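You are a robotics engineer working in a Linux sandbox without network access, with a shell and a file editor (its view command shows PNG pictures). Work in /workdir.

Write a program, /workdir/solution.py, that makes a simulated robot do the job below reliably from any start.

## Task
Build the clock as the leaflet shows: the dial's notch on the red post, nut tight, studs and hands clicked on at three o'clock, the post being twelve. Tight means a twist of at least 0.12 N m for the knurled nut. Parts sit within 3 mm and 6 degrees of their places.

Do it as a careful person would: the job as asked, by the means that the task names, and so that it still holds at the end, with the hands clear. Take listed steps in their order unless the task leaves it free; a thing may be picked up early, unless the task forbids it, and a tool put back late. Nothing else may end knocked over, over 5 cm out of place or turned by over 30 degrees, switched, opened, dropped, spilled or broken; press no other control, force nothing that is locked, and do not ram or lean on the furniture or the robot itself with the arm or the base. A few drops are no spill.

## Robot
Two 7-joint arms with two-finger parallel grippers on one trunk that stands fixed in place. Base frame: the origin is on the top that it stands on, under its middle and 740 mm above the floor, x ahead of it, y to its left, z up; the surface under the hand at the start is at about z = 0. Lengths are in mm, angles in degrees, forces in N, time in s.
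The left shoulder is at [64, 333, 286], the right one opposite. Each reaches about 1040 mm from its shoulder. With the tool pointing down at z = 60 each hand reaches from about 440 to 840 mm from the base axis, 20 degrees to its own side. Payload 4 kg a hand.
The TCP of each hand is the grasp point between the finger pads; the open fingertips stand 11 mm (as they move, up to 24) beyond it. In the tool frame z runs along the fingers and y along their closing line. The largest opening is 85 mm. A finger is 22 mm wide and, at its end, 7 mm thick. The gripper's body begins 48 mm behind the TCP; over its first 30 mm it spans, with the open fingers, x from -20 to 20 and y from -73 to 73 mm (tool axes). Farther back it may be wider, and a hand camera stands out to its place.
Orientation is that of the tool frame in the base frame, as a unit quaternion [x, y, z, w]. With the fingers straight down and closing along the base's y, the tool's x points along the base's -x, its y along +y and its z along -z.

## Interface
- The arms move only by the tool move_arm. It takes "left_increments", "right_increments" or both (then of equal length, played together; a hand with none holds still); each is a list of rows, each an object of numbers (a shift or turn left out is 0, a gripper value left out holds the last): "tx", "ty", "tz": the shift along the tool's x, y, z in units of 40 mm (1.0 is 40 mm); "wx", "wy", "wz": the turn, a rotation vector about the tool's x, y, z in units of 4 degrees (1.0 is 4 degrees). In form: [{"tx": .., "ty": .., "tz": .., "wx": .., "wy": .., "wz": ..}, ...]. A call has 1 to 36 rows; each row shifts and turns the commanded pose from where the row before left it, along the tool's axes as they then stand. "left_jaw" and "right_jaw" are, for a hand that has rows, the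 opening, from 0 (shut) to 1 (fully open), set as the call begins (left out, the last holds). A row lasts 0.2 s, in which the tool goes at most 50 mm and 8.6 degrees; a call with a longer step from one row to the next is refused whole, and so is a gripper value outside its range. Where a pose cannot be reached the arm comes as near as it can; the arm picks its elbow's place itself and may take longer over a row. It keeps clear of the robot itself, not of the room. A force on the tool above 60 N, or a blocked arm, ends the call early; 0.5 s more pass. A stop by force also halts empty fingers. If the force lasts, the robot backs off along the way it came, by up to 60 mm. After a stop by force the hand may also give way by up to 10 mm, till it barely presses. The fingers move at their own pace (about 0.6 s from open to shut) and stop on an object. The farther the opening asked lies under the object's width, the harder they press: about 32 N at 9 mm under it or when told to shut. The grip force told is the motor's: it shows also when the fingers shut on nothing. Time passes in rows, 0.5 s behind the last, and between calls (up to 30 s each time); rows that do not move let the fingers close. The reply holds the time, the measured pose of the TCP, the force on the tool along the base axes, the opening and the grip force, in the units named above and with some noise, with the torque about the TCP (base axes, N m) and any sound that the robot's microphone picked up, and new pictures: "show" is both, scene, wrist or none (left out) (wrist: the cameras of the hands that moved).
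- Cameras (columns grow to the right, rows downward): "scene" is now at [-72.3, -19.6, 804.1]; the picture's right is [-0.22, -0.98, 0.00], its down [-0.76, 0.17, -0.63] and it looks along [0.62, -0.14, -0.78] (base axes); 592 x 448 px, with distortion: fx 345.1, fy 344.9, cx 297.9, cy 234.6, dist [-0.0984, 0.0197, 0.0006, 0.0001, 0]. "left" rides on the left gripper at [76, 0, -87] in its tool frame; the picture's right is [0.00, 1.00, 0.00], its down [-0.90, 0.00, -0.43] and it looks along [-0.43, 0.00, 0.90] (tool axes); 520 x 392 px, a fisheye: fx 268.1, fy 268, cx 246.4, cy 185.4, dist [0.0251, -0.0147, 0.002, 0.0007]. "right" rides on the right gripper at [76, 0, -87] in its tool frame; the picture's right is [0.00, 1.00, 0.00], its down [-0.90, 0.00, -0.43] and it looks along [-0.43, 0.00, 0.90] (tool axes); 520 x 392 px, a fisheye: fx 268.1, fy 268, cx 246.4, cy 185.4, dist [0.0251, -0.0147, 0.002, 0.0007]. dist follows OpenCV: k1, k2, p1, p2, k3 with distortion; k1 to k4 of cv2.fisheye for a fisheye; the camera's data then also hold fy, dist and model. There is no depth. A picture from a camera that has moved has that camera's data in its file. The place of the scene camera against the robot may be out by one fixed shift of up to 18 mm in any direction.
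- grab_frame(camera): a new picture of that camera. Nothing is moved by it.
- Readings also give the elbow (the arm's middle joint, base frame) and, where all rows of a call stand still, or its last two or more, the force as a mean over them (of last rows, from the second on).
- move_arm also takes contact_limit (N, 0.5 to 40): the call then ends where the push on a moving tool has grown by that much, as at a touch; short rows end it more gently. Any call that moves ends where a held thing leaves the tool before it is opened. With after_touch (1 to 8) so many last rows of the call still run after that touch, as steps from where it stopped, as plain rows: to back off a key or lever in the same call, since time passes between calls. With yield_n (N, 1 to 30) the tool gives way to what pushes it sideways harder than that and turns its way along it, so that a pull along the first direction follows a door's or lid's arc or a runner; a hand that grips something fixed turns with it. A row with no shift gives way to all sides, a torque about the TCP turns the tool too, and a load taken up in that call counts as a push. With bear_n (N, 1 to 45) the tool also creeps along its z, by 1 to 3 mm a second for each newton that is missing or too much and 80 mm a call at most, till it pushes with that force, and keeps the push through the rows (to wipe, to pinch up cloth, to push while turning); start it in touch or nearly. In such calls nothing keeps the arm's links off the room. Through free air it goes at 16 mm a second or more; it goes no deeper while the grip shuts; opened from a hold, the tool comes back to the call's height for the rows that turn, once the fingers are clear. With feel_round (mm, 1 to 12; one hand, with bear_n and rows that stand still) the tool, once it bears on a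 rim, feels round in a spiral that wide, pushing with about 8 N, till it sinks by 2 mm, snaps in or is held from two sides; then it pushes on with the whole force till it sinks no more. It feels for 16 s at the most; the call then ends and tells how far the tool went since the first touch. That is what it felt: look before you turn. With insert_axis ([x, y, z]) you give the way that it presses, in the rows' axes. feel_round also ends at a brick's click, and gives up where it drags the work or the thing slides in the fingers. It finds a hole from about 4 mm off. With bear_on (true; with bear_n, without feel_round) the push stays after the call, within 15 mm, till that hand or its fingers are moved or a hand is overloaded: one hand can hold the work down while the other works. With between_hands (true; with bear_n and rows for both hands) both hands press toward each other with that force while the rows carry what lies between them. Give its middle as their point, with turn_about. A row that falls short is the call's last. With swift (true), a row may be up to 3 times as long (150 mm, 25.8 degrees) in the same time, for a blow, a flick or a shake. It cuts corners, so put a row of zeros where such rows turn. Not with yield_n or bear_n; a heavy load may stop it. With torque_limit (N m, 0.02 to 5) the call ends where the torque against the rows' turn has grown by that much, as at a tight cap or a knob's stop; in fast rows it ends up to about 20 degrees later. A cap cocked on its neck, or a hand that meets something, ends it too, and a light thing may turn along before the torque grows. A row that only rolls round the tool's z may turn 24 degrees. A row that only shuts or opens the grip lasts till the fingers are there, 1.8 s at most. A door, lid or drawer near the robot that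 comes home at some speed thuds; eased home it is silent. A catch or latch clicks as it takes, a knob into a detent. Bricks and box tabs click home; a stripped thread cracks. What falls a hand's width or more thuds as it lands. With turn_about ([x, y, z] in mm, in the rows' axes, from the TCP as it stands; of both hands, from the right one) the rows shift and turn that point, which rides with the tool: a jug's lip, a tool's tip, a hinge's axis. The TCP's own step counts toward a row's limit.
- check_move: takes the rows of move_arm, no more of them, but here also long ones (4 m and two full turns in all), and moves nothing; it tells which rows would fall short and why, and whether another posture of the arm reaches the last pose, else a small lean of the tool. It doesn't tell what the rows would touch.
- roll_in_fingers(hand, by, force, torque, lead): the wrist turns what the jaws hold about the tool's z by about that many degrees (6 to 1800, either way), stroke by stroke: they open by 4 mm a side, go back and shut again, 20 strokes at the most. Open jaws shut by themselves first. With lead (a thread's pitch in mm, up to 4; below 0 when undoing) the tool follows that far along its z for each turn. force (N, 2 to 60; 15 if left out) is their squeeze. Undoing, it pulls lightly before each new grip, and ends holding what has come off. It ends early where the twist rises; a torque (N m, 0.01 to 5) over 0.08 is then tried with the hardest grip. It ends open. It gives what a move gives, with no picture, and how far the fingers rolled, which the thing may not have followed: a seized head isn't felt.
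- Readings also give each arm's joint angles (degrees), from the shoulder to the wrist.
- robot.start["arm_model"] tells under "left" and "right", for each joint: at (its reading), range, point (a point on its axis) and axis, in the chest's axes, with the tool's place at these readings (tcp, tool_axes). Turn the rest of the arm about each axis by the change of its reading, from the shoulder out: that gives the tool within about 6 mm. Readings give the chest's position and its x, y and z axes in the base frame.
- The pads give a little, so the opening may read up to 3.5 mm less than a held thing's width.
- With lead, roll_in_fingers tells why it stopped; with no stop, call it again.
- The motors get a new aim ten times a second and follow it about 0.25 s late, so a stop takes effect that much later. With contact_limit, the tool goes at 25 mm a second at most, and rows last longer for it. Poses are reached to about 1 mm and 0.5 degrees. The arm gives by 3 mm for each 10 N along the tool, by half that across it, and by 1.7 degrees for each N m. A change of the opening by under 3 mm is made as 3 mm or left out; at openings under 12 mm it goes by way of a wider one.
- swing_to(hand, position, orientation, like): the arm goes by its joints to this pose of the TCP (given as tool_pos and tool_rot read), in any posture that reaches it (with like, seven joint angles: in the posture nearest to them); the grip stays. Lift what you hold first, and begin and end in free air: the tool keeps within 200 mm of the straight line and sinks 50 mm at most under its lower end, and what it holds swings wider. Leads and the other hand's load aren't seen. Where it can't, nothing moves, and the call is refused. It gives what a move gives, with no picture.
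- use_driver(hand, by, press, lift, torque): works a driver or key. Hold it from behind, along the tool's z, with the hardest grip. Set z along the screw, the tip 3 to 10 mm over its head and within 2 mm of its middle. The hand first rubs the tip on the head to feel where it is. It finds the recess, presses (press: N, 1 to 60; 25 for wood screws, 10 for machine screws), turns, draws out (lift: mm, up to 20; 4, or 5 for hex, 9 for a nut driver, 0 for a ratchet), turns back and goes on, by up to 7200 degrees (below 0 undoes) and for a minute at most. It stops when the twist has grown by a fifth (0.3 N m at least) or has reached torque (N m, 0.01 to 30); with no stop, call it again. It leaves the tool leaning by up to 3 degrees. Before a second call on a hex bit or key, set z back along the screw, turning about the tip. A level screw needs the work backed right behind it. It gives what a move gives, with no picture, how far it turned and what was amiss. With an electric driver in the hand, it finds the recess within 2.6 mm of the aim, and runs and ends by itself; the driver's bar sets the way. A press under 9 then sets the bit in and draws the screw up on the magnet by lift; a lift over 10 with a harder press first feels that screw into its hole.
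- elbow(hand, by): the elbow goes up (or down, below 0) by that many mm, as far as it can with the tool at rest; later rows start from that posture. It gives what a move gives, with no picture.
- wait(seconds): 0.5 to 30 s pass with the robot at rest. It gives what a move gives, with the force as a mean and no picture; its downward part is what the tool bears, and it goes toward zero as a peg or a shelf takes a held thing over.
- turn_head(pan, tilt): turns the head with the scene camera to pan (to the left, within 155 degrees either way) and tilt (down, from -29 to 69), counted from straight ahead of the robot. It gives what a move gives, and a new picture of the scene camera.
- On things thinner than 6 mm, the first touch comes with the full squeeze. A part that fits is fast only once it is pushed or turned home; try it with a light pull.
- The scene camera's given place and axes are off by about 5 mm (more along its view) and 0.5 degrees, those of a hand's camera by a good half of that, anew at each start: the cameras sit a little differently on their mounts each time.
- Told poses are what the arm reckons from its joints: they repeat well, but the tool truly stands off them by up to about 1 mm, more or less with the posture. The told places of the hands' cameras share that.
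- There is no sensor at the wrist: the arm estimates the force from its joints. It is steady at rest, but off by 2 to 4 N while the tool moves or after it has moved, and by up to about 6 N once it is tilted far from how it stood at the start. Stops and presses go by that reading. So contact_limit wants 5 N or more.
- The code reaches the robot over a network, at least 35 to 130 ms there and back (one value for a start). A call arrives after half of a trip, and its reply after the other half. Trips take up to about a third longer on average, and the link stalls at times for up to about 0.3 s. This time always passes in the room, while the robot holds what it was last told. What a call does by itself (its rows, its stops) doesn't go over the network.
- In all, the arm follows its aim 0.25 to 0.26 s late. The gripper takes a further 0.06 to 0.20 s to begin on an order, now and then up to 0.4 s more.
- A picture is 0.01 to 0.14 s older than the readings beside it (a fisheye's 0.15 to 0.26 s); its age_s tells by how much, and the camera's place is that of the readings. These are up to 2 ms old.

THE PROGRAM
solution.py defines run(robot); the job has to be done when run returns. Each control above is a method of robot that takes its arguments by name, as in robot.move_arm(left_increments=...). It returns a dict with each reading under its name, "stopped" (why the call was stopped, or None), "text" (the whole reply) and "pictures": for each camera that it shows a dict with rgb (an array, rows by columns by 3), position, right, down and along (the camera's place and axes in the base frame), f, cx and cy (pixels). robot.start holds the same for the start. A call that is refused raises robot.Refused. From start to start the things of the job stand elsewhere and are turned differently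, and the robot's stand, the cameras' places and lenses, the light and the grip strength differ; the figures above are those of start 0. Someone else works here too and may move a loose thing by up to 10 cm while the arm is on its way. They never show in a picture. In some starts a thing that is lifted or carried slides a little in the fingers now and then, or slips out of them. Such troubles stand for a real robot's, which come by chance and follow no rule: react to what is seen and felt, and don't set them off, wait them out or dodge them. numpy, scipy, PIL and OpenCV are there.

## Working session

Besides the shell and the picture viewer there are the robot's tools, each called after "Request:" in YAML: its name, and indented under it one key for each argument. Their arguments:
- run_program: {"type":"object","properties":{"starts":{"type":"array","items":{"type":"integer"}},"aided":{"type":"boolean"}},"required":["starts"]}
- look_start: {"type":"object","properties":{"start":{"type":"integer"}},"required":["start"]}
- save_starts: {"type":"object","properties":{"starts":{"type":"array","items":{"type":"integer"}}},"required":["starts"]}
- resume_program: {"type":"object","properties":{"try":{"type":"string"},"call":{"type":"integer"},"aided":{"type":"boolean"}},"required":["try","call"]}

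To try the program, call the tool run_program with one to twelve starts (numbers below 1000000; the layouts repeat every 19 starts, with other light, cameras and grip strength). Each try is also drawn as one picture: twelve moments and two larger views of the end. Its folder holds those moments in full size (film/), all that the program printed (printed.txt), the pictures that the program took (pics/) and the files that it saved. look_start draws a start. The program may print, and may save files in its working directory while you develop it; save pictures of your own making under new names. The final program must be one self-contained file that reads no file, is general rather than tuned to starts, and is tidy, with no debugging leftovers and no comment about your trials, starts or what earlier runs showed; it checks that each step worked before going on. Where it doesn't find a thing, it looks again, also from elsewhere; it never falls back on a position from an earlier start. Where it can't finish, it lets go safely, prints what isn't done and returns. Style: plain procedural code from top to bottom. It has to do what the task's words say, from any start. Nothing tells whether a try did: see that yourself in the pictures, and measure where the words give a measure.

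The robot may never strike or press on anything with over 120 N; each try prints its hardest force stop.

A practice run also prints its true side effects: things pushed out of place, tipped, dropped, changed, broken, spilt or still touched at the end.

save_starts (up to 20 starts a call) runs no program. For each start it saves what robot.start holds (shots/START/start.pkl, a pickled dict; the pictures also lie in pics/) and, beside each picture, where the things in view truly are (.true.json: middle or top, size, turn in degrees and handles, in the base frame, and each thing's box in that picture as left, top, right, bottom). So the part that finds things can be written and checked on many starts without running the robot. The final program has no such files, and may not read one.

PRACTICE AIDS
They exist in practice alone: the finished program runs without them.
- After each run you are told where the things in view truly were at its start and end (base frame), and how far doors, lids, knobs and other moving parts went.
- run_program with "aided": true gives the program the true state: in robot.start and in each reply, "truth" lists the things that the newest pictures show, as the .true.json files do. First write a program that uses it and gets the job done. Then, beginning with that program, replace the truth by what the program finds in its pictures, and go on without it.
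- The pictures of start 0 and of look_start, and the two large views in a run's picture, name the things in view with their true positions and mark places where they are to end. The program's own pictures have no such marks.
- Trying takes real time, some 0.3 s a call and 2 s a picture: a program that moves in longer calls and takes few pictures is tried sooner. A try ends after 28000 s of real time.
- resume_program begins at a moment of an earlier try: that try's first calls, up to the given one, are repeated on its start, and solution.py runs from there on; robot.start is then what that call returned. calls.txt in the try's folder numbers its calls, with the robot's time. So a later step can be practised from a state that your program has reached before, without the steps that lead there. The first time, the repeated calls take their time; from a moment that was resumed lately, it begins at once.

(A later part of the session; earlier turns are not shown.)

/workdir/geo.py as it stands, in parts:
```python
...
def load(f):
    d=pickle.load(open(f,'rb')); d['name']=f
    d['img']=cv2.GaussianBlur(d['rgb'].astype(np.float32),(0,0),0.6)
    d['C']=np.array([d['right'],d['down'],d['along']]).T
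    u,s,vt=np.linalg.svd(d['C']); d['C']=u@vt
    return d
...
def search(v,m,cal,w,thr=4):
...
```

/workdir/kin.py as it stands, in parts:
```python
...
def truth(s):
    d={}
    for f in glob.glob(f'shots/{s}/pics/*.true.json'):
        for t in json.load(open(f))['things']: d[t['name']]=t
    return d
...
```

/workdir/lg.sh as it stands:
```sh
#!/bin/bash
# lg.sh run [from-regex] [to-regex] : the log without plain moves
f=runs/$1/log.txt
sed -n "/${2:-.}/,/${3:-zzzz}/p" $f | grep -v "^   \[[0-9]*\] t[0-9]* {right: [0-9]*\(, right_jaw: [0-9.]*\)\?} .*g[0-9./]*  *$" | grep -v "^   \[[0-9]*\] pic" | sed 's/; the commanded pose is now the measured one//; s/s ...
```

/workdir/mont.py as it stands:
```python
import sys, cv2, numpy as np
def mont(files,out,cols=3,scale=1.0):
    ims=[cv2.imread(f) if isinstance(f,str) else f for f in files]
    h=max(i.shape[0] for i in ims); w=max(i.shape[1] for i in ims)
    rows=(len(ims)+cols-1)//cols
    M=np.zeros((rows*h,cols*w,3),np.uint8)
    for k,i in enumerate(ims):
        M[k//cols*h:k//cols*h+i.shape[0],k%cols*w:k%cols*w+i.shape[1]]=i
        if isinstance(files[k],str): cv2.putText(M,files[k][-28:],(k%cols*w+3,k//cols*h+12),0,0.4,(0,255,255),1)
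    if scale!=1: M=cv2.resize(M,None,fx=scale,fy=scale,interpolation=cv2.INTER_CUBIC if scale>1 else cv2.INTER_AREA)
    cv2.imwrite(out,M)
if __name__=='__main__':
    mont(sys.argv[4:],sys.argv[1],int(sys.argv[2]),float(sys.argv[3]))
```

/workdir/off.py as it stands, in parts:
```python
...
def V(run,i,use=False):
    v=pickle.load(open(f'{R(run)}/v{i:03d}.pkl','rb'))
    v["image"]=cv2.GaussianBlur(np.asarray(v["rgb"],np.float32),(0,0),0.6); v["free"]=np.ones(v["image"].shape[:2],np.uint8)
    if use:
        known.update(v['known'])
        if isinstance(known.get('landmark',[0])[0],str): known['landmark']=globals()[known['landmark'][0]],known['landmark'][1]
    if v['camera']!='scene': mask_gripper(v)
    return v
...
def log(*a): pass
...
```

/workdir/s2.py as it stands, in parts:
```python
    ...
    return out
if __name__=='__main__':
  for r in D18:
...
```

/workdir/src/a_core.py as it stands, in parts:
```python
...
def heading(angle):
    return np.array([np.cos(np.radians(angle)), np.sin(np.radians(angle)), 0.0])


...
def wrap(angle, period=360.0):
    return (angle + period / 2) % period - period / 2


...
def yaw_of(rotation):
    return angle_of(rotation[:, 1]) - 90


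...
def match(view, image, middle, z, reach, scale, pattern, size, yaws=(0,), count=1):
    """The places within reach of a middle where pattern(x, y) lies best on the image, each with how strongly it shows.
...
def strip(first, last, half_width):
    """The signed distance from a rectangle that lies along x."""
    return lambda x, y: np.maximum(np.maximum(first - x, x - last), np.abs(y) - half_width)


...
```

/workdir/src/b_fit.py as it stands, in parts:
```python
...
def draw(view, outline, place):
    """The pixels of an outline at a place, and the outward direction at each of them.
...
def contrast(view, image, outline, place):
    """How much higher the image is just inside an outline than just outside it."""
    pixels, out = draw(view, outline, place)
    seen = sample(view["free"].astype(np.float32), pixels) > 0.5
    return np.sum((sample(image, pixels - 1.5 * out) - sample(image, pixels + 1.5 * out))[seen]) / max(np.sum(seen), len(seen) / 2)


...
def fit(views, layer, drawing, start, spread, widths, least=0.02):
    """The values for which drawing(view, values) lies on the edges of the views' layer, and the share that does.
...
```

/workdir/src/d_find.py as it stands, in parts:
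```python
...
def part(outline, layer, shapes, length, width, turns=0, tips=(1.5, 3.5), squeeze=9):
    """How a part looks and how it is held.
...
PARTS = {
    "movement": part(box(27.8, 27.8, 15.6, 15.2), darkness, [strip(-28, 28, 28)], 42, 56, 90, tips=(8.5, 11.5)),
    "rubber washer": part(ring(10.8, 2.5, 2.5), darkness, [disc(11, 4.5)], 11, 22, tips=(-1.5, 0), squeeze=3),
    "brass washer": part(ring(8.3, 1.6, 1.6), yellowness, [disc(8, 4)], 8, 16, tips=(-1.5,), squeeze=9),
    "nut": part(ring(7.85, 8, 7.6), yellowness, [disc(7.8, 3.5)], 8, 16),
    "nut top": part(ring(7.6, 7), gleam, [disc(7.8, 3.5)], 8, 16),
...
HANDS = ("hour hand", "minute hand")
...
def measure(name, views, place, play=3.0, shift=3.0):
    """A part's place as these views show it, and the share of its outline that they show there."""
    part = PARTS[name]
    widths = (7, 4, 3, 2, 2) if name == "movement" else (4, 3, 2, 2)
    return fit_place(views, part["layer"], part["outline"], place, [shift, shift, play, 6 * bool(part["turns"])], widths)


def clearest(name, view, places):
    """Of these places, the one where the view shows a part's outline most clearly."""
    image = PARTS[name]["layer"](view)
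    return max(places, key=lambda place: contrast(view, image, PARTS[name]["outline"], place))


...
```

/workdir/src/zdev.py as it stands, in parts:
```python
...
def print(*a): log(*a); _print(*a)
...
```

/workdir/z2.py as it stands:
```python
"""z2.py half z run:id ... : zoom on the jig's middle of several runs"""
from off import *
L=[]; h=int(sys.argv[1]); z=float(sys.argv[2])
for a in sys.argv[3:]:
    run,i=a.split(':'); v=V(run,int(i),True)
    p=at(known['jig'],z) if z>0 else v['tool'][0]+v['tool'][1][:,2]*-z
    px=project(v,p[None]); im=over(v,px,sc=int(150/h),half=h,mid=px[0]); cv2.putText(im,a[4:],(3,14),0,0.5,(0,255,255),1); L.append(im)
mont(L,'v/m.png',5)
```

Request:
run_program:
  starts: [0,7,12,1,4,18]
  aided: true

```text
start 0: the program ran to its end; ended at 638 s after 343 calls; force stops 0; side effects: none; picture: runs/021_start0/film.png
truly, at the start (base frame, mm): clock jig middle [583.0, -328.0, 38.0], turned 134.0 degrees; clock movement middle [527.0, -117.0, 30.0], turned -41.0 degrees; rubber washer middle [498.0, -69.0, 17.0], turned 134.0 degrees; poured dial middle [744.0, -485.0, 39.0], turned 99.0 degrees; brass washer middle [464.0, -33.0, 17.0], turned 134.0 degrees; knurled nut middle [523.0, -193.0, 10.0], turned 104.0 degrees; hour stud middle [431.0, -137.0, 13.0], turned -152.0 degrees; hour stud middle [543.0, -53.0, 13.0], turned 35.0 degrees; hour stud middle [491.0, -30.0, 13.0], turned 170.0 degrees; hour stud middle [474.0, 3.0, 13.0], turned 62.0 degrees; hour hand middle [417.0, -204.0, 21.0], turned 134.0 degrees; minute hand middle [371.0, -236.0, 21.0], turned 44.0 degrees; leaflet middle [471.0, -609.0, 133.0], turned 138.0 degrees; clock work board middle [603.0, -309.0, 18.0], turned 134.0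 degrees
truly, at the end (base frame, mm): clock jig middle [582.0, -329.0, 38.0], turned 134.0 degrees; clock movement middle [587.0, -324.0, 60.0], turned 134.0 degrees; rubber washer middle [586.0, -324.0, 54.0], turned 26.0 degrees; poured dial middle [586.0, -325.0, 58.0], turned 134.0 degrees; brass washer middle [587.0, -324.0, 62.0], turned -11.0 degrees; knurled nut middle [587.0, -324.0, 66.0], turned 43.0 degrees; hour stud middle [539.0, -275.0, 62.0], turned 121.0 degrees; hour stud middle [636.0, -277.0, 62.0], turned -151.0 degrees; hour stud middle [536.0, -372.0, 62.0], turned 166.0 degrees; hour stud middle [634.0, -375.0, 62.0], turned 147.0 degrees; hour hand middle [577.0, -313.0, 74.0], turned 132.0 degrees; minute hand middle [569.0, -340.0, 81.0], turned 132.0 degrees; clock work board middle [604.0, -309.0, 18.0], turned 134.0 degrees
all done

start 7: the program ran to its end; ended at 748 s after 426 calls; force stops 0; side effects: none; picture: runs/021_start7/film.png
truly, at the start (base frame, mm): clock jig middle [707.0, -456.0, 38.0], turned 134.0 degrees; clock movement middle [423.0, -214.0, 30.0], turned 50.0 degrees; rubber washer middle [623.0, -195.0, 17.0], turned 134.0 degrees; poured dial middle [868.0, -613.0, 39.0], turned 99.0 degrees; brass washer middle [589.0, -160.0, 17.0], turned 134.0 degrees; knurled nut middle [713.0, -301.0, 10.0], turned -158.0 degrees; hour stud middle [593.0, -272.0, 19.0], turned -46.0 degrees; hour stud middle [614.0, -151.0, 13.0], turned 163.0 degrees; hour stud middle [535.0, -247.0, 13.0], turned -64.0 degrees; hour stud middle [539.0, -105.0, 13.0], turned -38.0 degrees; hour hand middle [542.0, -331.0, 21.0], turned 134.0 degrees; minute hand middle [496.0, -363.0, 21.0], turned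 44.0 degrees; leaflet middle [483.0, -652.0, 133.0], turned 140.0 degrees; clock work board middle [728.0, -436.0, 18.0], turned 134.0 degrees
truly, at the end (base frame, mm): clock jig middle [708.0, -456.0, 38.0], turned 134.0 degrees; clock movement middle [712.0, -452.0, 60.0], turned -136.0 degrees; rubber washer middle [711.0, -451.0, 54.0], turned 23.0 degrees; poured dial middle [712.0, -452.0, 58.0], turned 134.0 degrees; knurled nut middle [712.0, -452.0, 66.0], turned 154.0 degrees; hour stud middle [664.0, -402.0, 62.0], turned -129.0 degrees; hour stud middle [762.0, -404.0, 62.0], turned 158.0 degrees; hour stud middle [760.0, -502.0, 62.0], turned -149.0 degrees; hour stud middle [662.0, -500.0, 62.0], turned -57.0 degrees; hour hand middle [703.0, -440.0, 74.0], turned 129.0 degrees; minute hand middle [694.0, -467.0, 81.0], turned 131.0 degrees; clock work board middle [728.0, -436.0, 18.0], turned 134.0 degrees; leaflet middle [483.0, -652.0, 133.0], turned 140.0 degrees
all done

start 12: the program ran to its end; ended at 852 s after 510 calls; force stops 0; side effects: none; picture: runs/021_start12/film.png
truly, at the start (base frame, mm): clock jig middle [613.0, -420.0, 38.0], turned 130.0 degrees; clock movement middle [661.0, -199.0, 30.0], turned -163.0 degrees; rubber washer middle [557.0, -143.0, 17.0], turned 135.0 degrees; poured dial middle [808.0, -557.0, 39.0], turned 100.0 degrees; brass washer middle [521.0, -108.0, 17.0], turned 135.0 degrees; knurled nut middle [555.0, -310.0, 10.0], turned 174.0 degrees; hour stud middle [595.0, -146.0, 13.0], turned -44.0 degrees; hour stud middle [440.0, -184.0, 13.0], turned -147.0 degrees; hour stud middle [518.0, -125.0, 12.0], turned 158.0 degrees; hour stud middle [397.0, -132.0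, 13.0], turned 93.0 degrees; hour hand middle [477.0, -280.0, 21.0], turned 135.0 degrees; minute hand middle [432.0, -312.0, 21.0], turned 45.0 degrees; leaflet middle [461.0, -617.0, 133.0], turned 141.0 degrees
truly, at the end (base frame, mm): clock jig middle [614.0, -420.0, 38.0], turned 130.0 degrees; clock movement middle [619.0, -416.0, 60.0], turned 41.0 degrees; rubber washer middle [619.0, -416.0, 54.0], turned 15.0 degrees; poured dial middle [619.0, -416.0, 58.0], turned 130.0 degrees; brass washer middle [619.0, -416.0, 62.0], turned 17.0 degrees; knurled nut middle [619.0, -416.0, 66.0], turned 178.0 degrees; hour stud middle [663.0, -469.0, 62.0], turned -133.0 degrees; hour stud middle [672.0, -372.0, 62.0], turned -133.0 degrees; hour stud middle [575.0, -363.0, 62.0], turned -127.0 degrees; hour stud middle [566.0, -460.0, 62.0], turned 72.0 degrees; hour hand middle [609.0, -405.0, 74.0], turned 131.0 degrees; minute hand middle [601.0, -431.0, 81.0], turned 131.0 degrees; clock work board middle [665.0, -382.0, 18.0], turned 135.0 degrees; leaflet middle [461.0, -617.0, 133.0], turned 141.0 degrees
all done

start 1: the program ran to its end; ended at 851 s after 503 calls; force stops 0; side effects: none; picture: runs/021_start1/film.png
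truly, at the start (base frame, mm): clock jig middle [617.0, -343.0, 38.0], turned 137.0 degrees; clock movement middle [368.0, -83.0, 30.0], turned -152.0 degrees; rubber washer middle [521.0, -108.0, 17.0], turned 135.0 degrees; poured dial middle [773.0, -521.0, 39.0], turned 100.0 degrees; brass washer middle [486.0, -72.0, 17.0], turned 135.0 degrees; knurled nut middle [551.0, -241.0, 10.0], turned -134.0 degrees; hour stud middle [552.0, -92.0, 13.0], turned -133.0 degrees; hour stud middle [498.0, -137.0, 13.0], turned -16.0 degrees; hour stud middle [404.0, -145.0, 13.0], turned 29.0 degrees; hour stud middle [392.0, -8.0, 7.0], turned -125.0 degrees; hour hand middle [442.0, -245.0, 21.0], turned 135.0 degrees; minute hand middle [396.0, -277.0, 21.0], turned 45.0 degrees; leaflet middle [446.0, -555.0, 133.0], turned 135.0 degrees; clock work board middle [629.0, -346.0, 18.0], turned 135.0 degrees
truly, at the end (base frame, mm): clock jig middle [619.0, -343.0, 38.0], turned 137.0 degrees; clock movement middle [623.0, -339.0, 60.0], turned 47.0 degrees; rubber washer middle [623.0, -338.0, 54.0], turned 7.0 degrees; poured dial middle [623.0, -339.0, 58.0], turned 137.0 degrees; brass washer middle [623.0, -338.0, 62.0], turned -25.0 degrees; knurled nut middle [623.0, -339.0, 66.0], turned -119.0 degrees; hour stud middle [576.0, -389.0, 62.0], turned -138.0 degrees; hour stud middle [673.0, -386.0, 62.0], turned -2.0 degrees; hour stud middle [670.0, -288.0, 62.0], turned -155.0 degrees; hour stud middle [572.0, -292.0, 62.0], turned -48.0 degrees; hour hand middle [612.0, -329.0, 74.0], turned 139.0 degrees; minute hand middle [607.0, -357.0, 81.0], turned 139.0 degrees; clock work board middle [630.0, -346.0, 18.0], turned 135.0 degrees; leaflet middle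 [446.0, -555.0, 133.0], turned 135.0 degrees
all done

start 4: the program ran to its end; ended at 151 s after 114 calls; force stops 0; side effects: none; picture: runs/021_start4/film.png
truly, at the start (base frame, mm): clock jig middle [645.0, -472.0, 38.0], turned 135.0 degrees; clock movement middle [680.0, -309.0, 30.0], turned 43.0 degrees; rubber washer middle [557.0, -214.0, 17.0], turned 135.0 degrees; poured dial middle [808.0, -627.0, 39.0], turned 100.0 degrees; brass washer middle [522.0, -178.0, 17.0], turned 135.0 degrees; knurled nut middle [602.0, -361.0, 10.0], turned -148.0 degrees; hour stud middle [578.0, -266.0, 13.0], turned 80.0 degrees; hour stud middle [539.0, -174.0, 13.0], turned 161.0 degrees; hour stud middle [509.0, -224.0, 13.0], turned -88.0 degrees; hour stud middle [475.0, -177.0, 13.0], turned -171.0 degrees; hour hand middle [477.0, -351.0, 21.0], turned 135.0 degrees; minute hand middle [432.0, -383.0, 21.0], turned 45.0 degrees; leaflet middle [425.0, -639.0, 133.0], turned 140.0 degrees; clock work board middle [665.0, -452.0, 18.0], turned 135.0 degrees
truly, at the end (base frame, mm): clock jig middle [645.0, -472.0, 38.0], turned 135.0 degrees; clock movement middle [648.0, -468.0, 60.0], turned -135.0 degrees; rubber washer middle [648.0, -469.0, 69.0], turned 17.0 degrees; poured dial middle [808.0, -627.0, 39.0], turned 100.0 degrees; brass washer middle [522.0, -178.0, 17.0], turned 135.0 degrees; knurled nut middle [602.0, -361.0, 10.0], turned -148.0 degrees; hour stud middle [578.0, -266.0, 13.0], turned 80.0 degrees; hour stud middle [539.0, -174.0, 13.0], turned 161.0 degrees; hour stud middle [509.0, -224.0, 13.0], turned -88.0 degrees; hour stud middle [475.0, -177.0, 13.0], turned -171.0 degrees; hour hand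 middle [477.0, -351.0, 21.0], turned 135.0 degrees; minute hand middle [432.0, -383.0, 21.0], turned 45.0 degrees; clock work board middle [665.0, -452.0, 18.0], turned 135.0 degrees; leaflet middle [425.0, -639.0, 133.0], turned 140.0 degrees
Stopped: the rubber washer is nowhere in sight ['movement']

start 18: the program ran to its end; ended at 753 s after 374 calls; force stops 0; side effects: none; picture: runs/021_start18/film.png
truly, at the start (base frame, mm): clock jig middle [723.0, -323.0, 38.0], turned -51.0 degrees; clock movement middle [395.0, -189.0, 30.0], turned 134.0 degrees; rubber washer middle [557.0, -143.0, 17.0], turned 135.0 degrees; poured dial middle [808.0, -556.0, 39.0], turned 100.0 degrees; brass washer middle [522.0, -108.0, 17.0], turned 135.0 degrees; knurled nut middle [561.0, -230.0, 10.0], turned -77.0 degrees; hour stud middle [520.0, -165.0, 13.0], turned 176.0 degrees; hour stud middle [537.0, -107.0, 13.0], turned -51.0 degrees; hour stud middle [504.0, -142.0, 13.0], turned 63.0 degrees; hour stud middle [400.0, -92.0, 7.0], turned 133.0 degrees; hour hand middle [477.0, -280.0, 21.0], turned 135.0 degrees; minute hand middle [432.0, -312.0, 21.0], turned 45.0 degrees; leaflet middle [493.0, -642.0, 133.0], turned 127.0 degrees; clock work board middle [665.0, -382.0, 18.0], turned 135.0 degrees
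truly, at the end (base frame, mm): clock jig middle [723.0, -323.0, 38.0], turned -51.0 degrees; clock movement middle [718.0, -327.0, 60.0], turned 129.0 degrees; rubber washer middle [719.0, -327.0, 54.0], turned 16.0 degrees; poured dial middle [718.0, -327.0, 58.0], turned -51.0 degrees; brass washer middle [719.0, -327.0, 62.0], turned -31.0 degrees; knurled nut middle [718.0, -327.0, 66.0], turned -117.0 degrees; hour stud middle [762.0, -381.0, 62.0], turned -94.0 degrees; hour stud middle [665.0, -371.0, 62.0], turned -61.0 degrees; hour stud middle [772.0, -284.0, 62.0], turned 55.0 degrees; hour stud middle [675.0, -274.0, 62.0], turned 29.0 degrees; hour hand middle [727.0, -338.0, 74.0], turned -52.0 degrees; minute hand middle [737.0, -312.0, 81.0], turned -52.0 degrees; clock work board middle [665.0, -382.0, 18.0], turned 135.0 degrees; leaflet middle [493.0, -642.0, 133.0], turned 127.0 degrees
all done
```

```bash
cd /workdir; python - <<'E'
import cv2
im=cv2.imread('runs/021_start7/film.png'); print(im.shape)
h=im.shape[0]
cv2.imwrite('v/m.png',im[int(h*0.55):])
E
cat > lg2.sh <<'E'
#!/bin/bash
# lg2.sh run [from] [to]: only the measurements and the stops
./lg.sh "$@" | grep -v "cl: [0-9]*} .*g[0-9./]*  *$" | grep -v "^  track\|^  candidates" | sed 's/: the force on the tool changed.*//; s/insert_axis: \[[^]]*\]//' 
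E
chmod +x lg2.sh; W=330 ./lg2.sh 021_start7 'mark studs'; W=330 ./lg2.sh 021_start4 'mark movement' | head -20
```

```text
(1000, 1280, 3)
== mark studs call 345
  found hour hand [ 550.97 -341.79   16.59  134.22] 0.8666666666666667
  grasp {'lean': 0, 'yaw': 0.0, 'offset': [0.0, 0.0, 25.5], 'tips': 1.2, 'entry': [-0.0, 0.0, 0.0], 'room': 50.0, 'opening': 22} -225.78058643644627
  last look [ 0.29 -0.23  0.   -0.26] 0.8888888888888888
  in hand [0.12 0.   0.  ] -5.722463669404675 0.35555555555555557 true [ 1.02 -1.14 33.2 ]
   [363] t663 {right: 6, cl: 5} p[712.1, -452.0, 102.9] e[ 0.6 -0.8  4.6] F[0.9, 1.8, 1.5] g12.0/24.8 STOP6
  lowered to [0.31 0.18 6.1 ]
   [364] t670 {right: 4, bear_n: 9, feel_round: 2.5, } p[711.2, -449.5, 96.8] e[-0.9  2.5 -6.1] F[-0.3, -0.4, 1.3] g12.0/24.3 STOP4: it sank and bears again, or is held from two sides {'went': [-1.1, 2.5, -5.8]}
  felt to [-0.59  2.68  0.  ]
  pushed to [ 0.21  1.68 -2.1 ] [-5.1 -0.9 16.3] False
  height hour hand [ 0.14  0.28  2.13 -2.58] 0.7777777777777778
   [391] t700 {right: 2} p[712.5, -452.2, 101.0] e[ 1.1  0.1 15.8] F[-8.7, 3.2, 22.2] g6.9/2.6  {'heard': 'snap'}
  pressed to [ 1.07 -0.16 -0.37] [-8.7  3.2 22.2] True
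  height hour hand [ 0.46  0.43  0.88 -2.73] 0.8
== mark hour_hand call 394
  found minute hand [ 511.57 -380.33   17.27  134.25] 0.9035087719298246
  grasp {'lean': 0, 'yaw': 0.0, 'offset': [0.0, 0.0, 25.5], 'tips': 1.2, 'entry': [-0.0, 0.0, 0.0], 'room': 50.0, 'opening': 22} -225.75406979199383
  last look [ 0.67 -0.1   0.   -0.1 ] 0.8596491228070176
  in hand [-0.25 -0.01  0.  ] -2.1426203391417573 0.21052631578947367 true [ 1.81 -0.62 34.6 ]
  lowered to [ 0.37 -0.    1.7 ]
   [422] t741 {right: 2} p[712.0, -452.1, 102.6] e[ 0.9  0.3 12. ] F[-5.3, 3.4, 17.7] g12.0/27.5  {'heard': 'snap'}
  pushed to [ 0.77  0.2  -0.7 ] [-5.3  3.4 17.7] True
  height minute hand [-0.12  0.19 -2.29 -0.3 ] 0.7818181818181819
== mark minute_hand call 425
all done
== mark movement call 40
  found rubber washer [ 556.46 -213.52   15.4     0.  ] 1.0
  grasp {'lean': 0, 'yaw': 300.0, 'offset': [0.0, 0.0, 22.5], 'tips': -1.5, 'entry': [0.0, -0.0, 0.0], 'room': 3.2, 'opening': 32} -59.999999999999986
  last look [0.   0.51 0.   0.  ] 0.8214285714285714
  in hand [-0.72  1.07 -0.  ] 0.0 0.6 true [-0.55  0.04 -0.4 ]
   [58] t85 {right: 4, cl: 5} p[649.1, -467.6, 102.6] e[ 0.7 -0.3  0.1] F[0.8, -0.1, 0.4] g17.3/0.1 STOP4: the held thing left the tool 
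  threaded to 79.2046459328887 [ 0.89  0.04 27.2 ]
  height rubber washer [-0.11 -0.93 16.82  0.  ] 0.25
  found rubber washer [ 458.72 -341.48   -5.62    0.  ] 0.16071428571428573
  found rubber washer [ 539.6  -176.34   13.39    0.  ] 0.21428571428571427
  found rubber washer [ 619.15 -464.21   -1.12    0.  ] 0.14285714285714285
  found rubber washer [ 724.86 -672.41   21.44    0.  ] 0.08928571428571429
  found rubber washer [ 777.03 -644.34   30.18    0.  ] 0.21428571428571427
  found rubber washer [ 769.45 -665.27   30.5     0.  ] 0.14285714285714285
  found rubber washer [ 406.7  -368.27   -7.17    0.  ] 0.21428571428571427
  found rubber washer [ 724.52 -672.15   24.64    0.  ] 0.05357142857142857
  found rubber washer [ 774.55 -603.62   23.07    0.  ] 0.2857142857142857
  found rubber washer [ 757.56 -605.63    2.55    0.  ] 0.39285714285714285
Stopped: the rubber washer is nowhere in sight ['movement']
```

View /workdir/v/m.png

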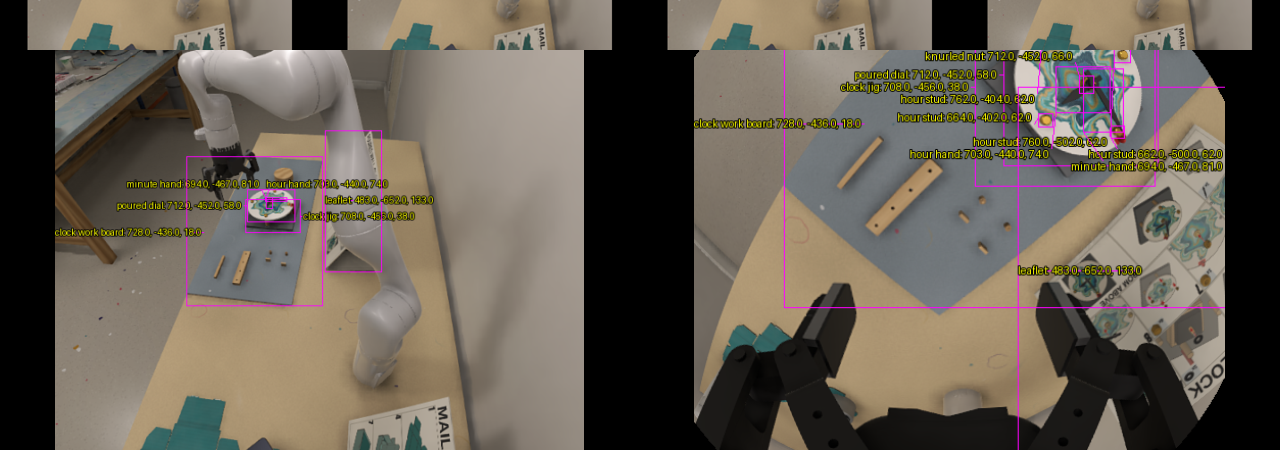

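```bash
cd /workdir && sed -n '/\[50\]/,/\[61\]/p' runs/021_start4/log.txt | cut -c1-230; grep -h "^pic 1[89]\|^pic 2[01]" runs/021_start4/truth.txt | tr ';' '\n' | grep -E "pic|rubber"; for s in 0 12 1 18; do echo "-- $s"; ./lg2.sh 021_start$s 'mark dial' | grep -E "threaded|lowered|felt|pushed|pressed|height (brass|hour|minute)|in hand .* -?[0-9.]+ [0-9.]+ true.*3[0-9]\.|mark|stood" | sed 's/\([0-9]\.[0-9][0-9]\)[0-9]*/\1/g' | cut -c1-90 | tr '\n' ';' | sed 's/  */ /g; s/== mark/\n/g' ; done
```

```text
   [50] t73 {right: 3, cl: 6} p[557.0, -213.4, 44.9] e[ 0.2  0.3 -1.1] F[0.4, 0.0, 0.8] g32.5/0.1  
   [51] t74 {right: 3, cl: 6} p[556.6, -213.2, 39.4] e[0.1 0.4 0.1] F[-0.2, -0.1, -0.1] g32.5/0.1  
   [52] t76 {right: 3, right_jaw: 0.22} p[556.6, -213.2, 39.7] e[0.1 0.4 0.4] F[-0.2, -0.1, 0.6] g18.8/3.1  
   [53] t77 {right: 4} p[556.6, -213.1, 69.1] e[ 0.1  0.5 -0.2] F[0.7, -0.6, -0.2] g18.8/3.1  
   [54] t82 {right: 20} p[646.6, -467.1, 124.0] e[-0.8  0.5 -1. ] F[-0.9, -0.5, 0.7] g18.8/3.1  
   [55] pic 19 right ['bring_over', 'fetch']
  track [ 0.08 -0.06  0.    0.04] 0.9080459770114943
  in hand [-0.72  1.07 -0.  ] 0.0 0.6 true [-0.55  0.04 -0.4 ]
   [56] t82 {right: 1} p[647.8, -468.3, 117.4] e[-0.4 -0.7  0.5] F[0.2, 0.1, -0.2] g18.8/3.5  
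   [57] t84 {right: 3, cl: 5} p[648.4, -467.5, 111.0] e[-0.1 -0.3  0.5] F[0.4, 0.7, -0.2] g18.8/2.8  
   [58] t85 {right: 4, cl: 5} p[649.1, -467.6, 102.6] e[ 0.7 -0.3  0.1] F[0.8, -0.1, 0.4] g17.3/0.1 stopped in row 4 (right hand): the held thing left the tool; the commanded pose is now the measured one 
  threaded to 79.2046459328887 [ 0.89  0.04 27.2 ]
   [59] t86 {right: 3, right_jaw: 0.38} p[649.1, -467.6, 102.6] e[0. 0. 0.] F[0.9, -0.1, 0.4] g32.5/0.0  
   [60] t88 {right: 4} p[648.7, -467.7, 115.4] e[-0.4 -0.1  0.4] F[0.2, 0.2, -0.3] g32.5/0.1  
   [61] pic 20 right ['height_at', 'fit_washer']
pic 18: clock jig [645.0, -472.0, 38.0] y135.0 t0
 rubber washer [557.0, -214.0, 17.0] y135.0 t0
pic 19: clock jig [645.0, -472.0, 38.0] y135.0 t0
 rubber washer [646.0, -467.0, 101.0] y16.0 t0
pic 20: clock jig [645.0, -472.0, 38.0] y135.0 t0
 rubber washer [648.0, -469.0, 69.0] y17.0 t29
pic 21: clock jig [645.0, -472.0, 38.0] y135.0 t0
 rubber washer [648.0, -469.0, 69.0] y17.0 t29
-- 0

 dial call 92; threaded to 71.50 [ 0.4 0.21 10.51]; height brass washer [-0.44 0.11 -1.36 0. ] 0.5;
 brass_washer call 120; threaded to 68.09 [0.26 0.42 5.5 ];
 nut call 173; lowered to [-0.44 -0.15 4.9 ]; felt to [-1.74 -1.05 0.5 ]; pushed to [-1.74 -1.05 0.5 ] [ 0.3 -0.7 1.4] True; lowered to [-0.01 0.11 5.1 ]; felt to [-1.41 2.01 0.6 ]; pushed to [-1.71 1.91 -0.3 ] [-3.9 2.2 17.3] True; lowered to [-0.27 0.05 2.3 ]; pushed to [-0.17 -0.25 -0.2 ] [-5.6 0.8 18.4] True; lowered to [-0.27 -0.04 2.09]; pushed to [ 0.03 0.06 -1.01] [-6.4 -0.1 18.6] True;
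 studs call 283; in hand [3.4 0.15 0.02] -0.53 0.44 true [-2.24 -0.52 32.89]; lowered to [-0.41 0.17 2. ]; pushed to [ 0.39 0.07 -0.3 ] [-8.3 -0.2 23.9] True; height hour hand [0.48 0.52 0.44 0.4 ] 0.82;
 hour_hand call 314; in hand [-0.92 -0.48 -0. ] 4.01 0.14 true [ 0.97 -1.33 33.4 ]; lowered to [ 0.12 -0.12 6.2 ]; felt to [0.12 3.48 0.9 ]; pushed to [ 0.52 3.18 -0.5 ] [-5.4 -1.2 14.4] True; height minute hand [-0.43 0.53 -2.74 0.12] 0.77;
 minute_hand call 342;-- 12

 dial call 92; threaded to 70.91 [0.37 0.07 9.92]; height brass washer [-0.11 -0.18 2.08 0. ] 0.42;
 brass_washer call 121; threaded to 71.29 [ 0.34 -0.01 8.7 ];
 nut call 168; stood at [0.42 0.52 5.41]; lowered to [0.37 0.81 3.1 ]; pushed to [ 1.57 0.21 -0.8 ] [-8.3 1.6 28. ] False; pressed to [ 0.43 -0.15 -0.35] [-5.4 -0.5 14.5] True; stood at [0.01 0.19 5.04]; lowered to [-0.17 0.23 1.6 ]; pushed to [ 0.43 0.33 -0.8 ] [-7.6 1.8 25.3] False; pressed to [-0.06 0.41 0.05] [-5.3 -0.6 12.2] True; lowered to [0.55 0.16 2.1 ]; pushed to [ 0.95 -0.24 -1.5 ] [-5.1 1.5 12.9] True; stood at [-0.2 0.24 5.69]; lowered to [-0.22 0.07 5.11]; felt to [2.98 1.27 0.71]; pushed to [ 3.98 0.87 -0.49] [-12.9 -5. 23.1] True;
 studs call 434; in hand [-0.18 -0.01 -0. ] -4.06 0.26 true [-3.12 -2.13 33.39]; lowered to [-0.35 0.47 6.3 ]; felt to [0.35 1.17 1. ]; pushed to [ 1.55 1.17 -1.9 ] [-5.8 0.1 16.1] False; height hour hand [ 0.37 0.57 1.97 -1.08] 0.77; pressed to [ 0.7 0.66 -0.17] [-7.4 1.2 20. ] True; height hour hand [ 0.27 0.36 1.14 -0.95] 0.82;
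 hour_hand call 480; in hand [-0.39 0.03 0. ] -2.93 0.07 true [ 1.63 -2.46 33.79]; lowered to [-0.02 -0.33 6.6 ]; felt to [0.98 2.87 0.9 ]; pushed to [ 1.28 2.87 -0.9 ] [-5.2 0.2 13.9] True; height minute hand [-0.54 0.4 -2.15 -0.86] 0.68;
 minute_hand call 509;-- 1

 dial call 92; threaded to 71.39 [ 0.36 0.29 10.4 ]; height brass washer [-0.11 0.04 1.69 0. ] 0.46;
 brass_washer call 120; threaded to 69.40 [-0.07 -0.17 6.81];
 nut call 167; stood at [ 0.11 -0.07 1.41]; lowered to [0.21 0.53 1.7 ]; pushed to [ 0.61 0.43 -0.2 ] [-9. -0.2 29.4] False; pressed to [0.85 0.24 0.55] [-7.3 -0.9 18.2] True; lowered to [0.09 0.17 1.71]; pushed to [ 1.39 0.27 -0.49] [-9.5 1. 28.4] False; pressed to [-0.68 -0.41 1.15] [-5.2 1.2 17.6] True; lowered to [0.13 0.33 1.89]; pushed to [ 0.43 0.03 -0.21] [-5.9 -0.1 16.6] True; stood at [0.11 0.37 1.59]; lowered to [0.22 0.21 3.4 ]; pushed to [ 1.12 0.31 -0.9 ] [-9. -1.4 31.5] False; pressed to [-0.12 0.1 0.45] [-5.9 -0.6 19.3] True;
 studs call 417; in hand [ 0.17 -0.02 -0. ] -4.52 0.26 true [ 0.35 0.99 33.5 ]; lowered to [0.67 0.02 6.6 ]; felt to [-1.33 0.52 1.3 ]; pushed to [ 0.47 0.12 -1.4 ] [-11.6 -0.8 31.5] False; height hour hand [-0.26 -0.11 1.57 -0.4 ] 0.77; pressed to [ 1.3 -0.05 0.73] [-11.4 -0.4 33.3] True; height hour hand [ 0.09 0.22 0.28 -0.37] 0.75;
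 hour_hand call 473; in hand [ 4.79 0.54 -0.02] -4.99 0.28 true [-0.4 -0.28 32.6 ]; lowered to [-0.12 -0.11 1.8 ]; pushed to [ 0.38 -0.31 0.2 ] [-7.3 -0.3 18. ] True; height minute hand [-0.42 -0.16 -1.98 -0.27] 0.61;
 minute_hand call 502;-- 18

 dial call 100; threaded to 70.58 [ 0.56 -0.36 9.59]; height brass washer [-0.04 0.14 2.3 0. ] 0.42;
 brass_washer call 128; threaded to 68.89 [0.36 0.24 6.3 ];
 nut call 183; lowered to [0.1 0.06 1.97]; pushed to [ 1.4 -0.34 -2.13] [-4.3 1.4 14. ] True; lowered to [0.5 0.02 4.11]; felt to [ 2.1 -2.08 -1.79]; pushed to [ 2.1 -2.08 -1.79] [1. 0.9 0.5] False; pressed to [-0.36 -0.19 -1.71] [-10. -0.1 22.1] True; lowered to [-0.75 -0.16 2.04]; pushed to [ 0.05 0.14 -1.36] [-4.8 1.2 15.2] True; lowered to [0.43 0.21 4.5 ]; felt to [-0.27 0.11 -0.5 ]; pushed to [-0.17 0.01 -1.7 ] [ 5.7 -0.6 12.6] True;
 studs call 317; lowered to [-0.01 0.15 5.7 ]; felt to [ 1.99 -0.75 0.1 ]; pushed to [ 3.09 -0.85 -3.8 ] [-8.2 0.3 18.7] True; height hour hand [0.14 0.2 0.1 0.74] 0.82;
 hour_hand call 351; in hand [5.32 0.26 0. ] 5.16 0.21 true [-3.35 -0.02 32.7 ]; lowered to [ 0.08 -0.59 5.9 ]; felt to [ 1.58 1.31 -0.7 ]; pushed to [ 1.58 1.31 -0.7 ] [0.2 0.1 0.6] True; height minute hand [ 0.23 -0.14 0.86 0.66] 0.71;
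 minute_hand call 373;
```

```bash
cd /workdir && cat > y1.py <<'E'
import pickle,glob,re,sys,numpy as np
for run in sys.argv[1:]:
    T={}
    for l in open(f'runs/{run}/truth.txt'):
        m=re.search(r'poured dial \[(.*?)\] y(\S+)',l); j=re.search(r'clock jig \[(.*?)\] y(\S+)',l)
        if m: T[int(l.split()[1][:-1])]=(np.array(eval(m.group(1))),float(m.group(2)),float(j.group(2)) if j else np.nan)
    out=[];last=None
    for f in sorted(glob.glob(f'runs/{run}/v*.pkl')):
        v=pickle.load(open(f,'rb')); k=v['known']; i=int(f[-7:-4])
        if 'dial' in k['fitted'] and i in T:
            y=(k['jig'][3]-90-T[i][1]+180)%360-180
            s='%s%d:%.1f'%('' if (len(k['fitted']),len(k['studded']))==last else '| ',i,y)
            if not out or s.split(':')[1]!=out[-1].split(':')[1] or s[0]=='|': out.append(s)
            last=(len(k['fitted']),len(k['studded']))
    print(run,' '.join(out))
E
python y1.py 021_start{0,7,12,1,18}; grep -n "pic .*\['bring_over'\|pic .*\['height_at'" runs/021_start7/log.txt | tail -6;  grep -n "pic .*\['bring_over'\|pic .*\['height_at'" runs/021_start0/log.txt | tail -4
```

```text
021_start0 | 25:0.3 32:0.6 | 33:0.5 41:0.3 42:0.4 43:1.0 44:0.1 45:-0.2 46:-0.9 47:-0.5 | 48:0.5 53:1.2 | 54:-0.3 59:0.6 | 60:0.9 65:0.8 | 66:-0.7 71:-0.9 | 72:-2.2 77:-2.5 | 78:-2.3 83:-2.4
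021_start7 | 25:0.3 32:1.0 | 33:1.0 38:0.8 40:1.8 41:-0.3 42:0.3 43:-0.1 | 45:0.3 50:0.4 | 51:-1.5 56:-0.2 | 57:-1.5 62:-0.2 | 63:-0.4 68:-0.6 | 69:-1.8 74:-2.2 75:-2.1 | 76:-1.9 81:-2.5
021_start12 | 25:-0.3 32:1.0 | 33:0.4 38:0.0 39:-0.0 40:-0.2 41:-0.5 42:0.2 43:-0.8 44:0.8 | 45:0.2 60:0.8 63:-0.2 64:0.5 | 65:-1.6 74:1.5 77:0.5 78:-0.2 | 79:-1.1 84:-0.7 | 85:-0.5 90:1.3 94:0.5 | 95:2.0 100:2.3 101:2.2 | 102:2.3 107:1.1
021_start1 | 25:0.4 32:-0.5 | 33:-0.3 38:0.4 39:0.5 40:0.4 41:-0.3 42:-0.4 43:-0.6 44:-0.1 | 45:0.2 54:0.3 | 59:-0.1 64:0.3 | 65:0.2 70:-0.3 | 71:-1.1 80:0.7 84:-0.4 | 85:1.6 90:1.9 91:2.6 | 92:2.1 97:2.2
021_start18 | 26:0.6 33:0.7 | 34:0.6 39:0.5 40:0.7 41:-1.1 42:-0.6 43:0.3 44:-0.7 45:0.2 46:-3.8 47:2.0 | 48:0.6 53:0.5 | 54:2.1 59:3.1 | 60:2.1 65:1.2 | 66:2.3 71:-0.2 | 72:-1.8 77:-1.7 | 78:-2.0 83:-1.7
438:   [333] pic 68 right ['height_at', 'fit_stud']
473:   [360] pic 73 right ['bring_over', 'fetch']
494:   [376] pic 74 right ['height_at', 'fit_hand']
515:   [394] pic 75 right ['height_at', 'fit_hand']
537:   [409] pic 80 right ['bring_over', 'fetch']
557:   [425] pic 81 right ['height_at', 'fit_hand']
411:   [298] pic 76 right ['bring_over', 'fetch']
431:   [314] pic 77 right ['height_at', 'fit_hand']
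453:   [329] pic 82 right ['bring_over', 'fetch']
471:   [342] pic 83 right ['height_at', 'fit_hand']
```

```bash
cd /workdir && python z2.py 75 -22 021_start7:73 021_start7:80 021_start0:76 021_start0:82 021_start18:76 021_start18:82 021_start1:89 021_start1:96 021_start12:99 021_start4:20; grep -c . runs/021_start18/truth.txt; grep -n "pic .*\['bring_over'" runs/021_start{18,1,12}/log.txt | awk '{print $1,$4}' | tr '\n' ' ' | sed 's/runs.021_//g; s/log.txt:[0-9]*://g'
```

```text
83
start18/ 12 start18/ 19 start18/ 32 start18/ 38 start18/ 52 start18/ 58 start18/ 64 start18/ 70 start18/ 76 start18/ 82 start1/ 12 start1/ 19 start1/ 31 start1/ 37 start1/ 57 start1/ 63 start1/ 69 start1/ 83 start1/ 89 start1/ 96 start12/ 12 start12/ 19 start12/ 31 start12/ 37 start12/ 63 start12/ 77 start12/ 83 start12/ 93 start12/ 99 start12/ 106 
```

View /workdir/v/m.png

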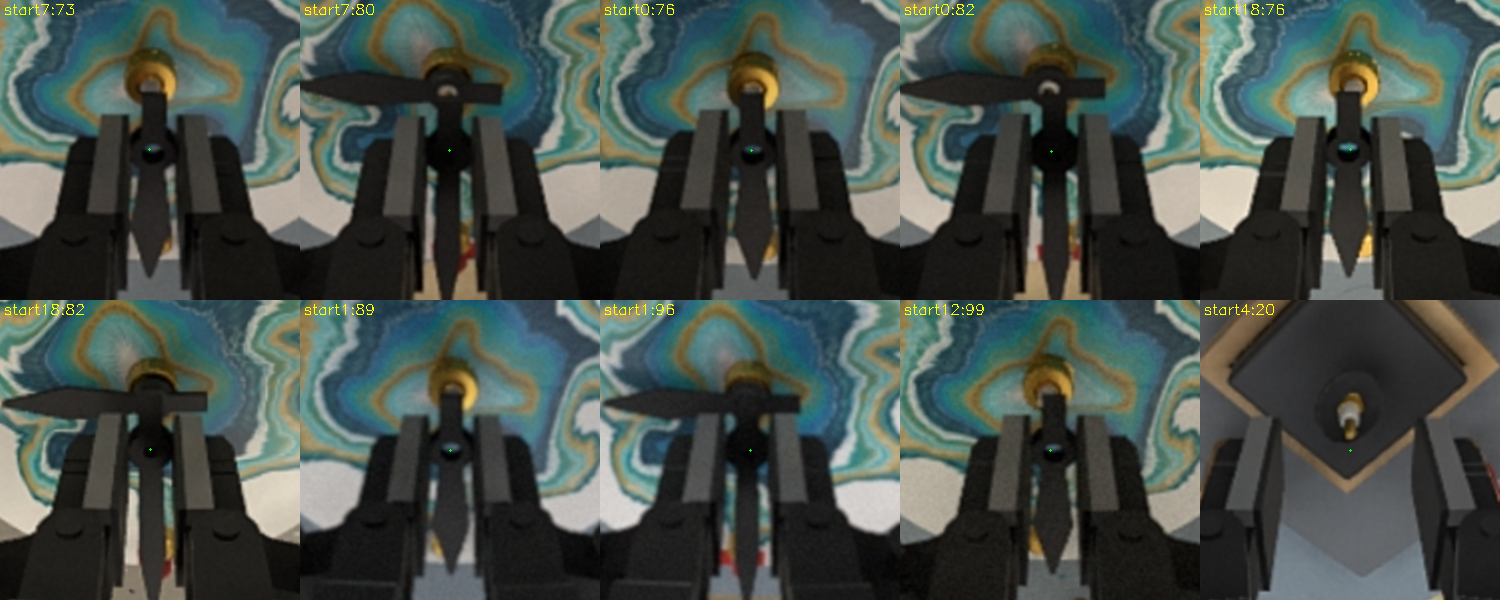

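```bash
cd /workdir && cat > ih.py <<'E'
from off import *
import re
def truth_at(run,i):
    for l in open(f'runs/{run}/truth.txt'):
        if l.startswith(f'pic {i}:'):
            return [(m.group(1).strip(),np.array(eval(m.group(2))),float(m.group(3)),float(m.group(4))) for m in re.finditer(r'([a-z ]+) (\[.*?\]) y(\S+) t([0-9.-]+)',l.split(':',1)[1])]
def cases(runs):
    for run in runs:
        txt=open(f'runs/{run}/log.txt').read(); grip=None
        for l in txt.split('\n'):
            if l.startswith('  found'): kind=re.match(r'  found ([a-z -]+) \[',l).group(1)
            if l.startswith('  grasp'): grip=eval(l[8:l.rindex('}')+1]); grip['kind']=kind
            m=re.search(r"pic (\d+) right \['bring_over'",l)
            if m: yield run,int(m.group(1)),dict(grip)
NAME={'movement':'clock movement','nut':'knurled nut','stud':'hour stud'}
def variants(kind,v,place):
    pos,rot=v['tool']; along=np.r_[heading(yaw_of(rot)),0]; part=PARTS[kind]; out=[]
    turns=np.arange(-12,13,2) if kind in HANDS else [0]
    st=clearest(kind,v,[place+s*along+[0,0,0,a] for s in np.arange(-7,7.1,.5) for a in turns]); out.append(measure(kind,[v],st,0.0))
    w=dict(v,free=np.ones_like(v['free']))
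    ol=part['outline']; c=np.abs(np.cos(np.radians(ol[:,3]+place[3]-yaw_of(rot))))
    for lim in (0.45,0.7):
        o=ol[c>lim] if not part['turns'] else (ol[10:] if kind in HANDS else ol)
        img=part['layer'](w)
        st=max([place+s*along+[0,0,0,a] for s in np.arange(-7,7.1,.5) for a in turns],key=lambda p:contrast(w,img,o,p))
        val,sh=fit([w],part['layer'],lambda view,x:draw(view,o,st+x[0]*along+[0,0,0,x[1]]),[0,0],[3,6*bool(part['turns'])],(3,2,2))
        out.append((st+val[0]*along+[0,0,0,val[1]],sh))
    return out
if __name__=='__main__':
    res={}
    for run,i,g in cases(sys.argv[1:]):
        v=V(run,i,True); pos,rot=v['tool']; kind=g['kind']
        place=np.r_[pos+rot@np.array(g['offset']),yaw_of(rot)-(g['yaw'] if PARTS[kind]['turns'] else 0)]
        T=[t for t in truth_at(run,i) if t[0]==NAME.get(kind,kind)]
        if not T: continue
        t=min(T,key=lambda t:np.linalg.norm(t[1]-place[:3])); c=t[1].copy()
        if kind in HANDS: c=c-heading(place[3])*(14.5 if kind=='hour hand' else 24)
        tx=(c-place[:3])@heading(yaw_of(rot))
        r=[tx]
        for p,sh in variants(kind,v,place): r+=[(p-place)[:3]@heading(yaw_of(rot)),sh]+([p[3]-place[3]] if kind in HANDS else [])
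        if kind in HANDS: r+=[wrap(t[2]-place[3],90)]
        res.setdefault(kind,[]).append(r)
    for k,r in res.items():
        r=np.array(r); print(k,len(r))
        if k in HANDS or k=='stud': print(r)
        else: print('  true',r[:,0],'\n',*[(r[:,j],r[:,j+1].min().round(2),'\n') for j in (1,3,5)])
E
python ih.py 021_start{0,7,12,1,18} | sed "s/array//g; s/np.float64//g; s/'.n'//g"
```

```text
movement 5
  true [ 0.5  -0.99 -0.62 -1.81 -2.08] 
 (([ 2.1 , -1.68, -1.78, -1.99,  0.84]), (0.82), ) (([ 2.09, -1.75, -1.85, -2.01,  0.81]), (0.33), ) (([ 2.09, -1.75, -1.85, -2.01,  0.81]), (0.33), )
rubber washer 5
  true [-0.64  1.61  1.05  0.91 -0.18] 
 (([-3.12,  2.12, -0.47,  0.27,  1.85]), (0.4), ) (([-3.14,  1.09, -0.54, -0.75,  1.25]), (0.28), ) (([-3.12,  1.16, -0.51, -0.68,  1.36]), (0.36), )
brass washer 5
  true [-0.99 -0.91  1.16  0.62 -0.95] 
 (([-1.12,  1.49,  1.38,  2.24,  2.7 ]), (0.4), ) (([-1.52,  1.76,  0.87,  0.21,  2.76]), (0.33), ) (([-1.52,  1.74,  0.97,  0.31,  2.73]), (0.36), )
nut 5
  true [ 0.1  -1.8  -0.26 -1.21 -2.28] 
 (([-0.48, -1.  ,  0.33, -0.98,  0.76]), (0.4), ) (([-0.53, -1.36, -0.42, -1.84, -0.9 ]), (0.28), ) (([-0.5 , -1.32, -0.47, -1.73, -0.89]), (0.36), )
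stud 20
[[-0.33  0.14  1.    0.16  0.78  0.16  0.86]
 [ 0.42 -0.55  0.62 -0.57  0.33 -0.59  0.36]
 [-0.92 -0.88  0.67 -0.91  0.44 -0.9   0.43]
 [-0.26 -1.45  0.56 -1.72  0.44 -1.54  0.43]
 [ 0.06  0.04  0.75 -0.02  0.56 -0.    0.57]
 [-0.67 -0.24  0.44 -0.79  0.39 -0.82  0.36]
 [-0.13 -0.37  0.38 -0.38  0.33 -0.45  0.36]
 [-0.67 -0.1   1.   -0.17  0.56 -0.15  0.64]
 [-1.41  0.47  1.    0.4   0.5   0.41  0.64]
 [ 0.04 -1.05  0.56 -1.14  0.5  -1.14  0.5 ]
 [-1.28 -0.81  0.5  -0.67  0.5  -0.75  0.5 ]
 [ 1.24  0.59  0.88  0.74  0.39  0.74  0.43]
 [-1.58 -0.65  1.   -0.65  0.72 -0.64  0.79]
 [-0.91 -1.54  0.5  -1.27  0.28 -1.38  0.36]
 [-0.38 -0.38  0.62 -0.26  0.44 -0.2   0.43]
 [ 0.25  0.71  0.62  0.61  0.56  0.67  0.5 ]
 [ 0.66  1.4   0.78  1.15  0.5   1.17  0.57]
 [-3.1   0.05  0.57 -0.46  0.61 -0.44  0.57]
 [-2.35 -0.33  0.62 -0.3   0.22 -0.49  0.36]
 [-0.88 -0.21  1.   -0.21  0.5  -0.21  0.57]]
hour hand 5
[[ 1.96 -3.23  0.36 -0.58  0.32  0.83  0.92  0.32  0.83  0.92  0.31]
 [-0.17 -0.04  0.36 -5.72  0.01  0.49  0.35  0.01  0.49  0.35 -1.46]
 [ 1.1  -0.07  0.27 -4.33 -0.03  0.57  0.81 -0.03  0.57  0.81 -0.97]
 [-1.08 -0.51  0.27 -4.04 -0.4   0.71 -0.31 -0.4   0.71 -0.31 -0.42]
 [-1.17 -0.39  0.27 -1.05 -0.24  0.83 -0.96 -0.24  0.83 -0.96  0.23]]
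minute hand 5
[[ 0.2  -0.13  0.14  4.01  0.29  0.62  0.93  0.29  0.62  0.93  0.42]
 [-0.05  0.65  0.21 -2.13  0.68  0.66 -0.86  0.68  0.66 -0.86 -0.94]
 [ 0.42  0.29  0.07 -3.01  1.26  0.64 -0.6   1.26  0.64 -0.6  -0.22]
 [-0.54 -4.64  0.28 -4.89 -0.12  0.62 -1.53 -0.12  0.62 -1.53  0.07]
 [ 0.78 -4.98  0.21  5.16  1.54  0.74  0.85  1.54  0.74  0.85  0.17]]
```

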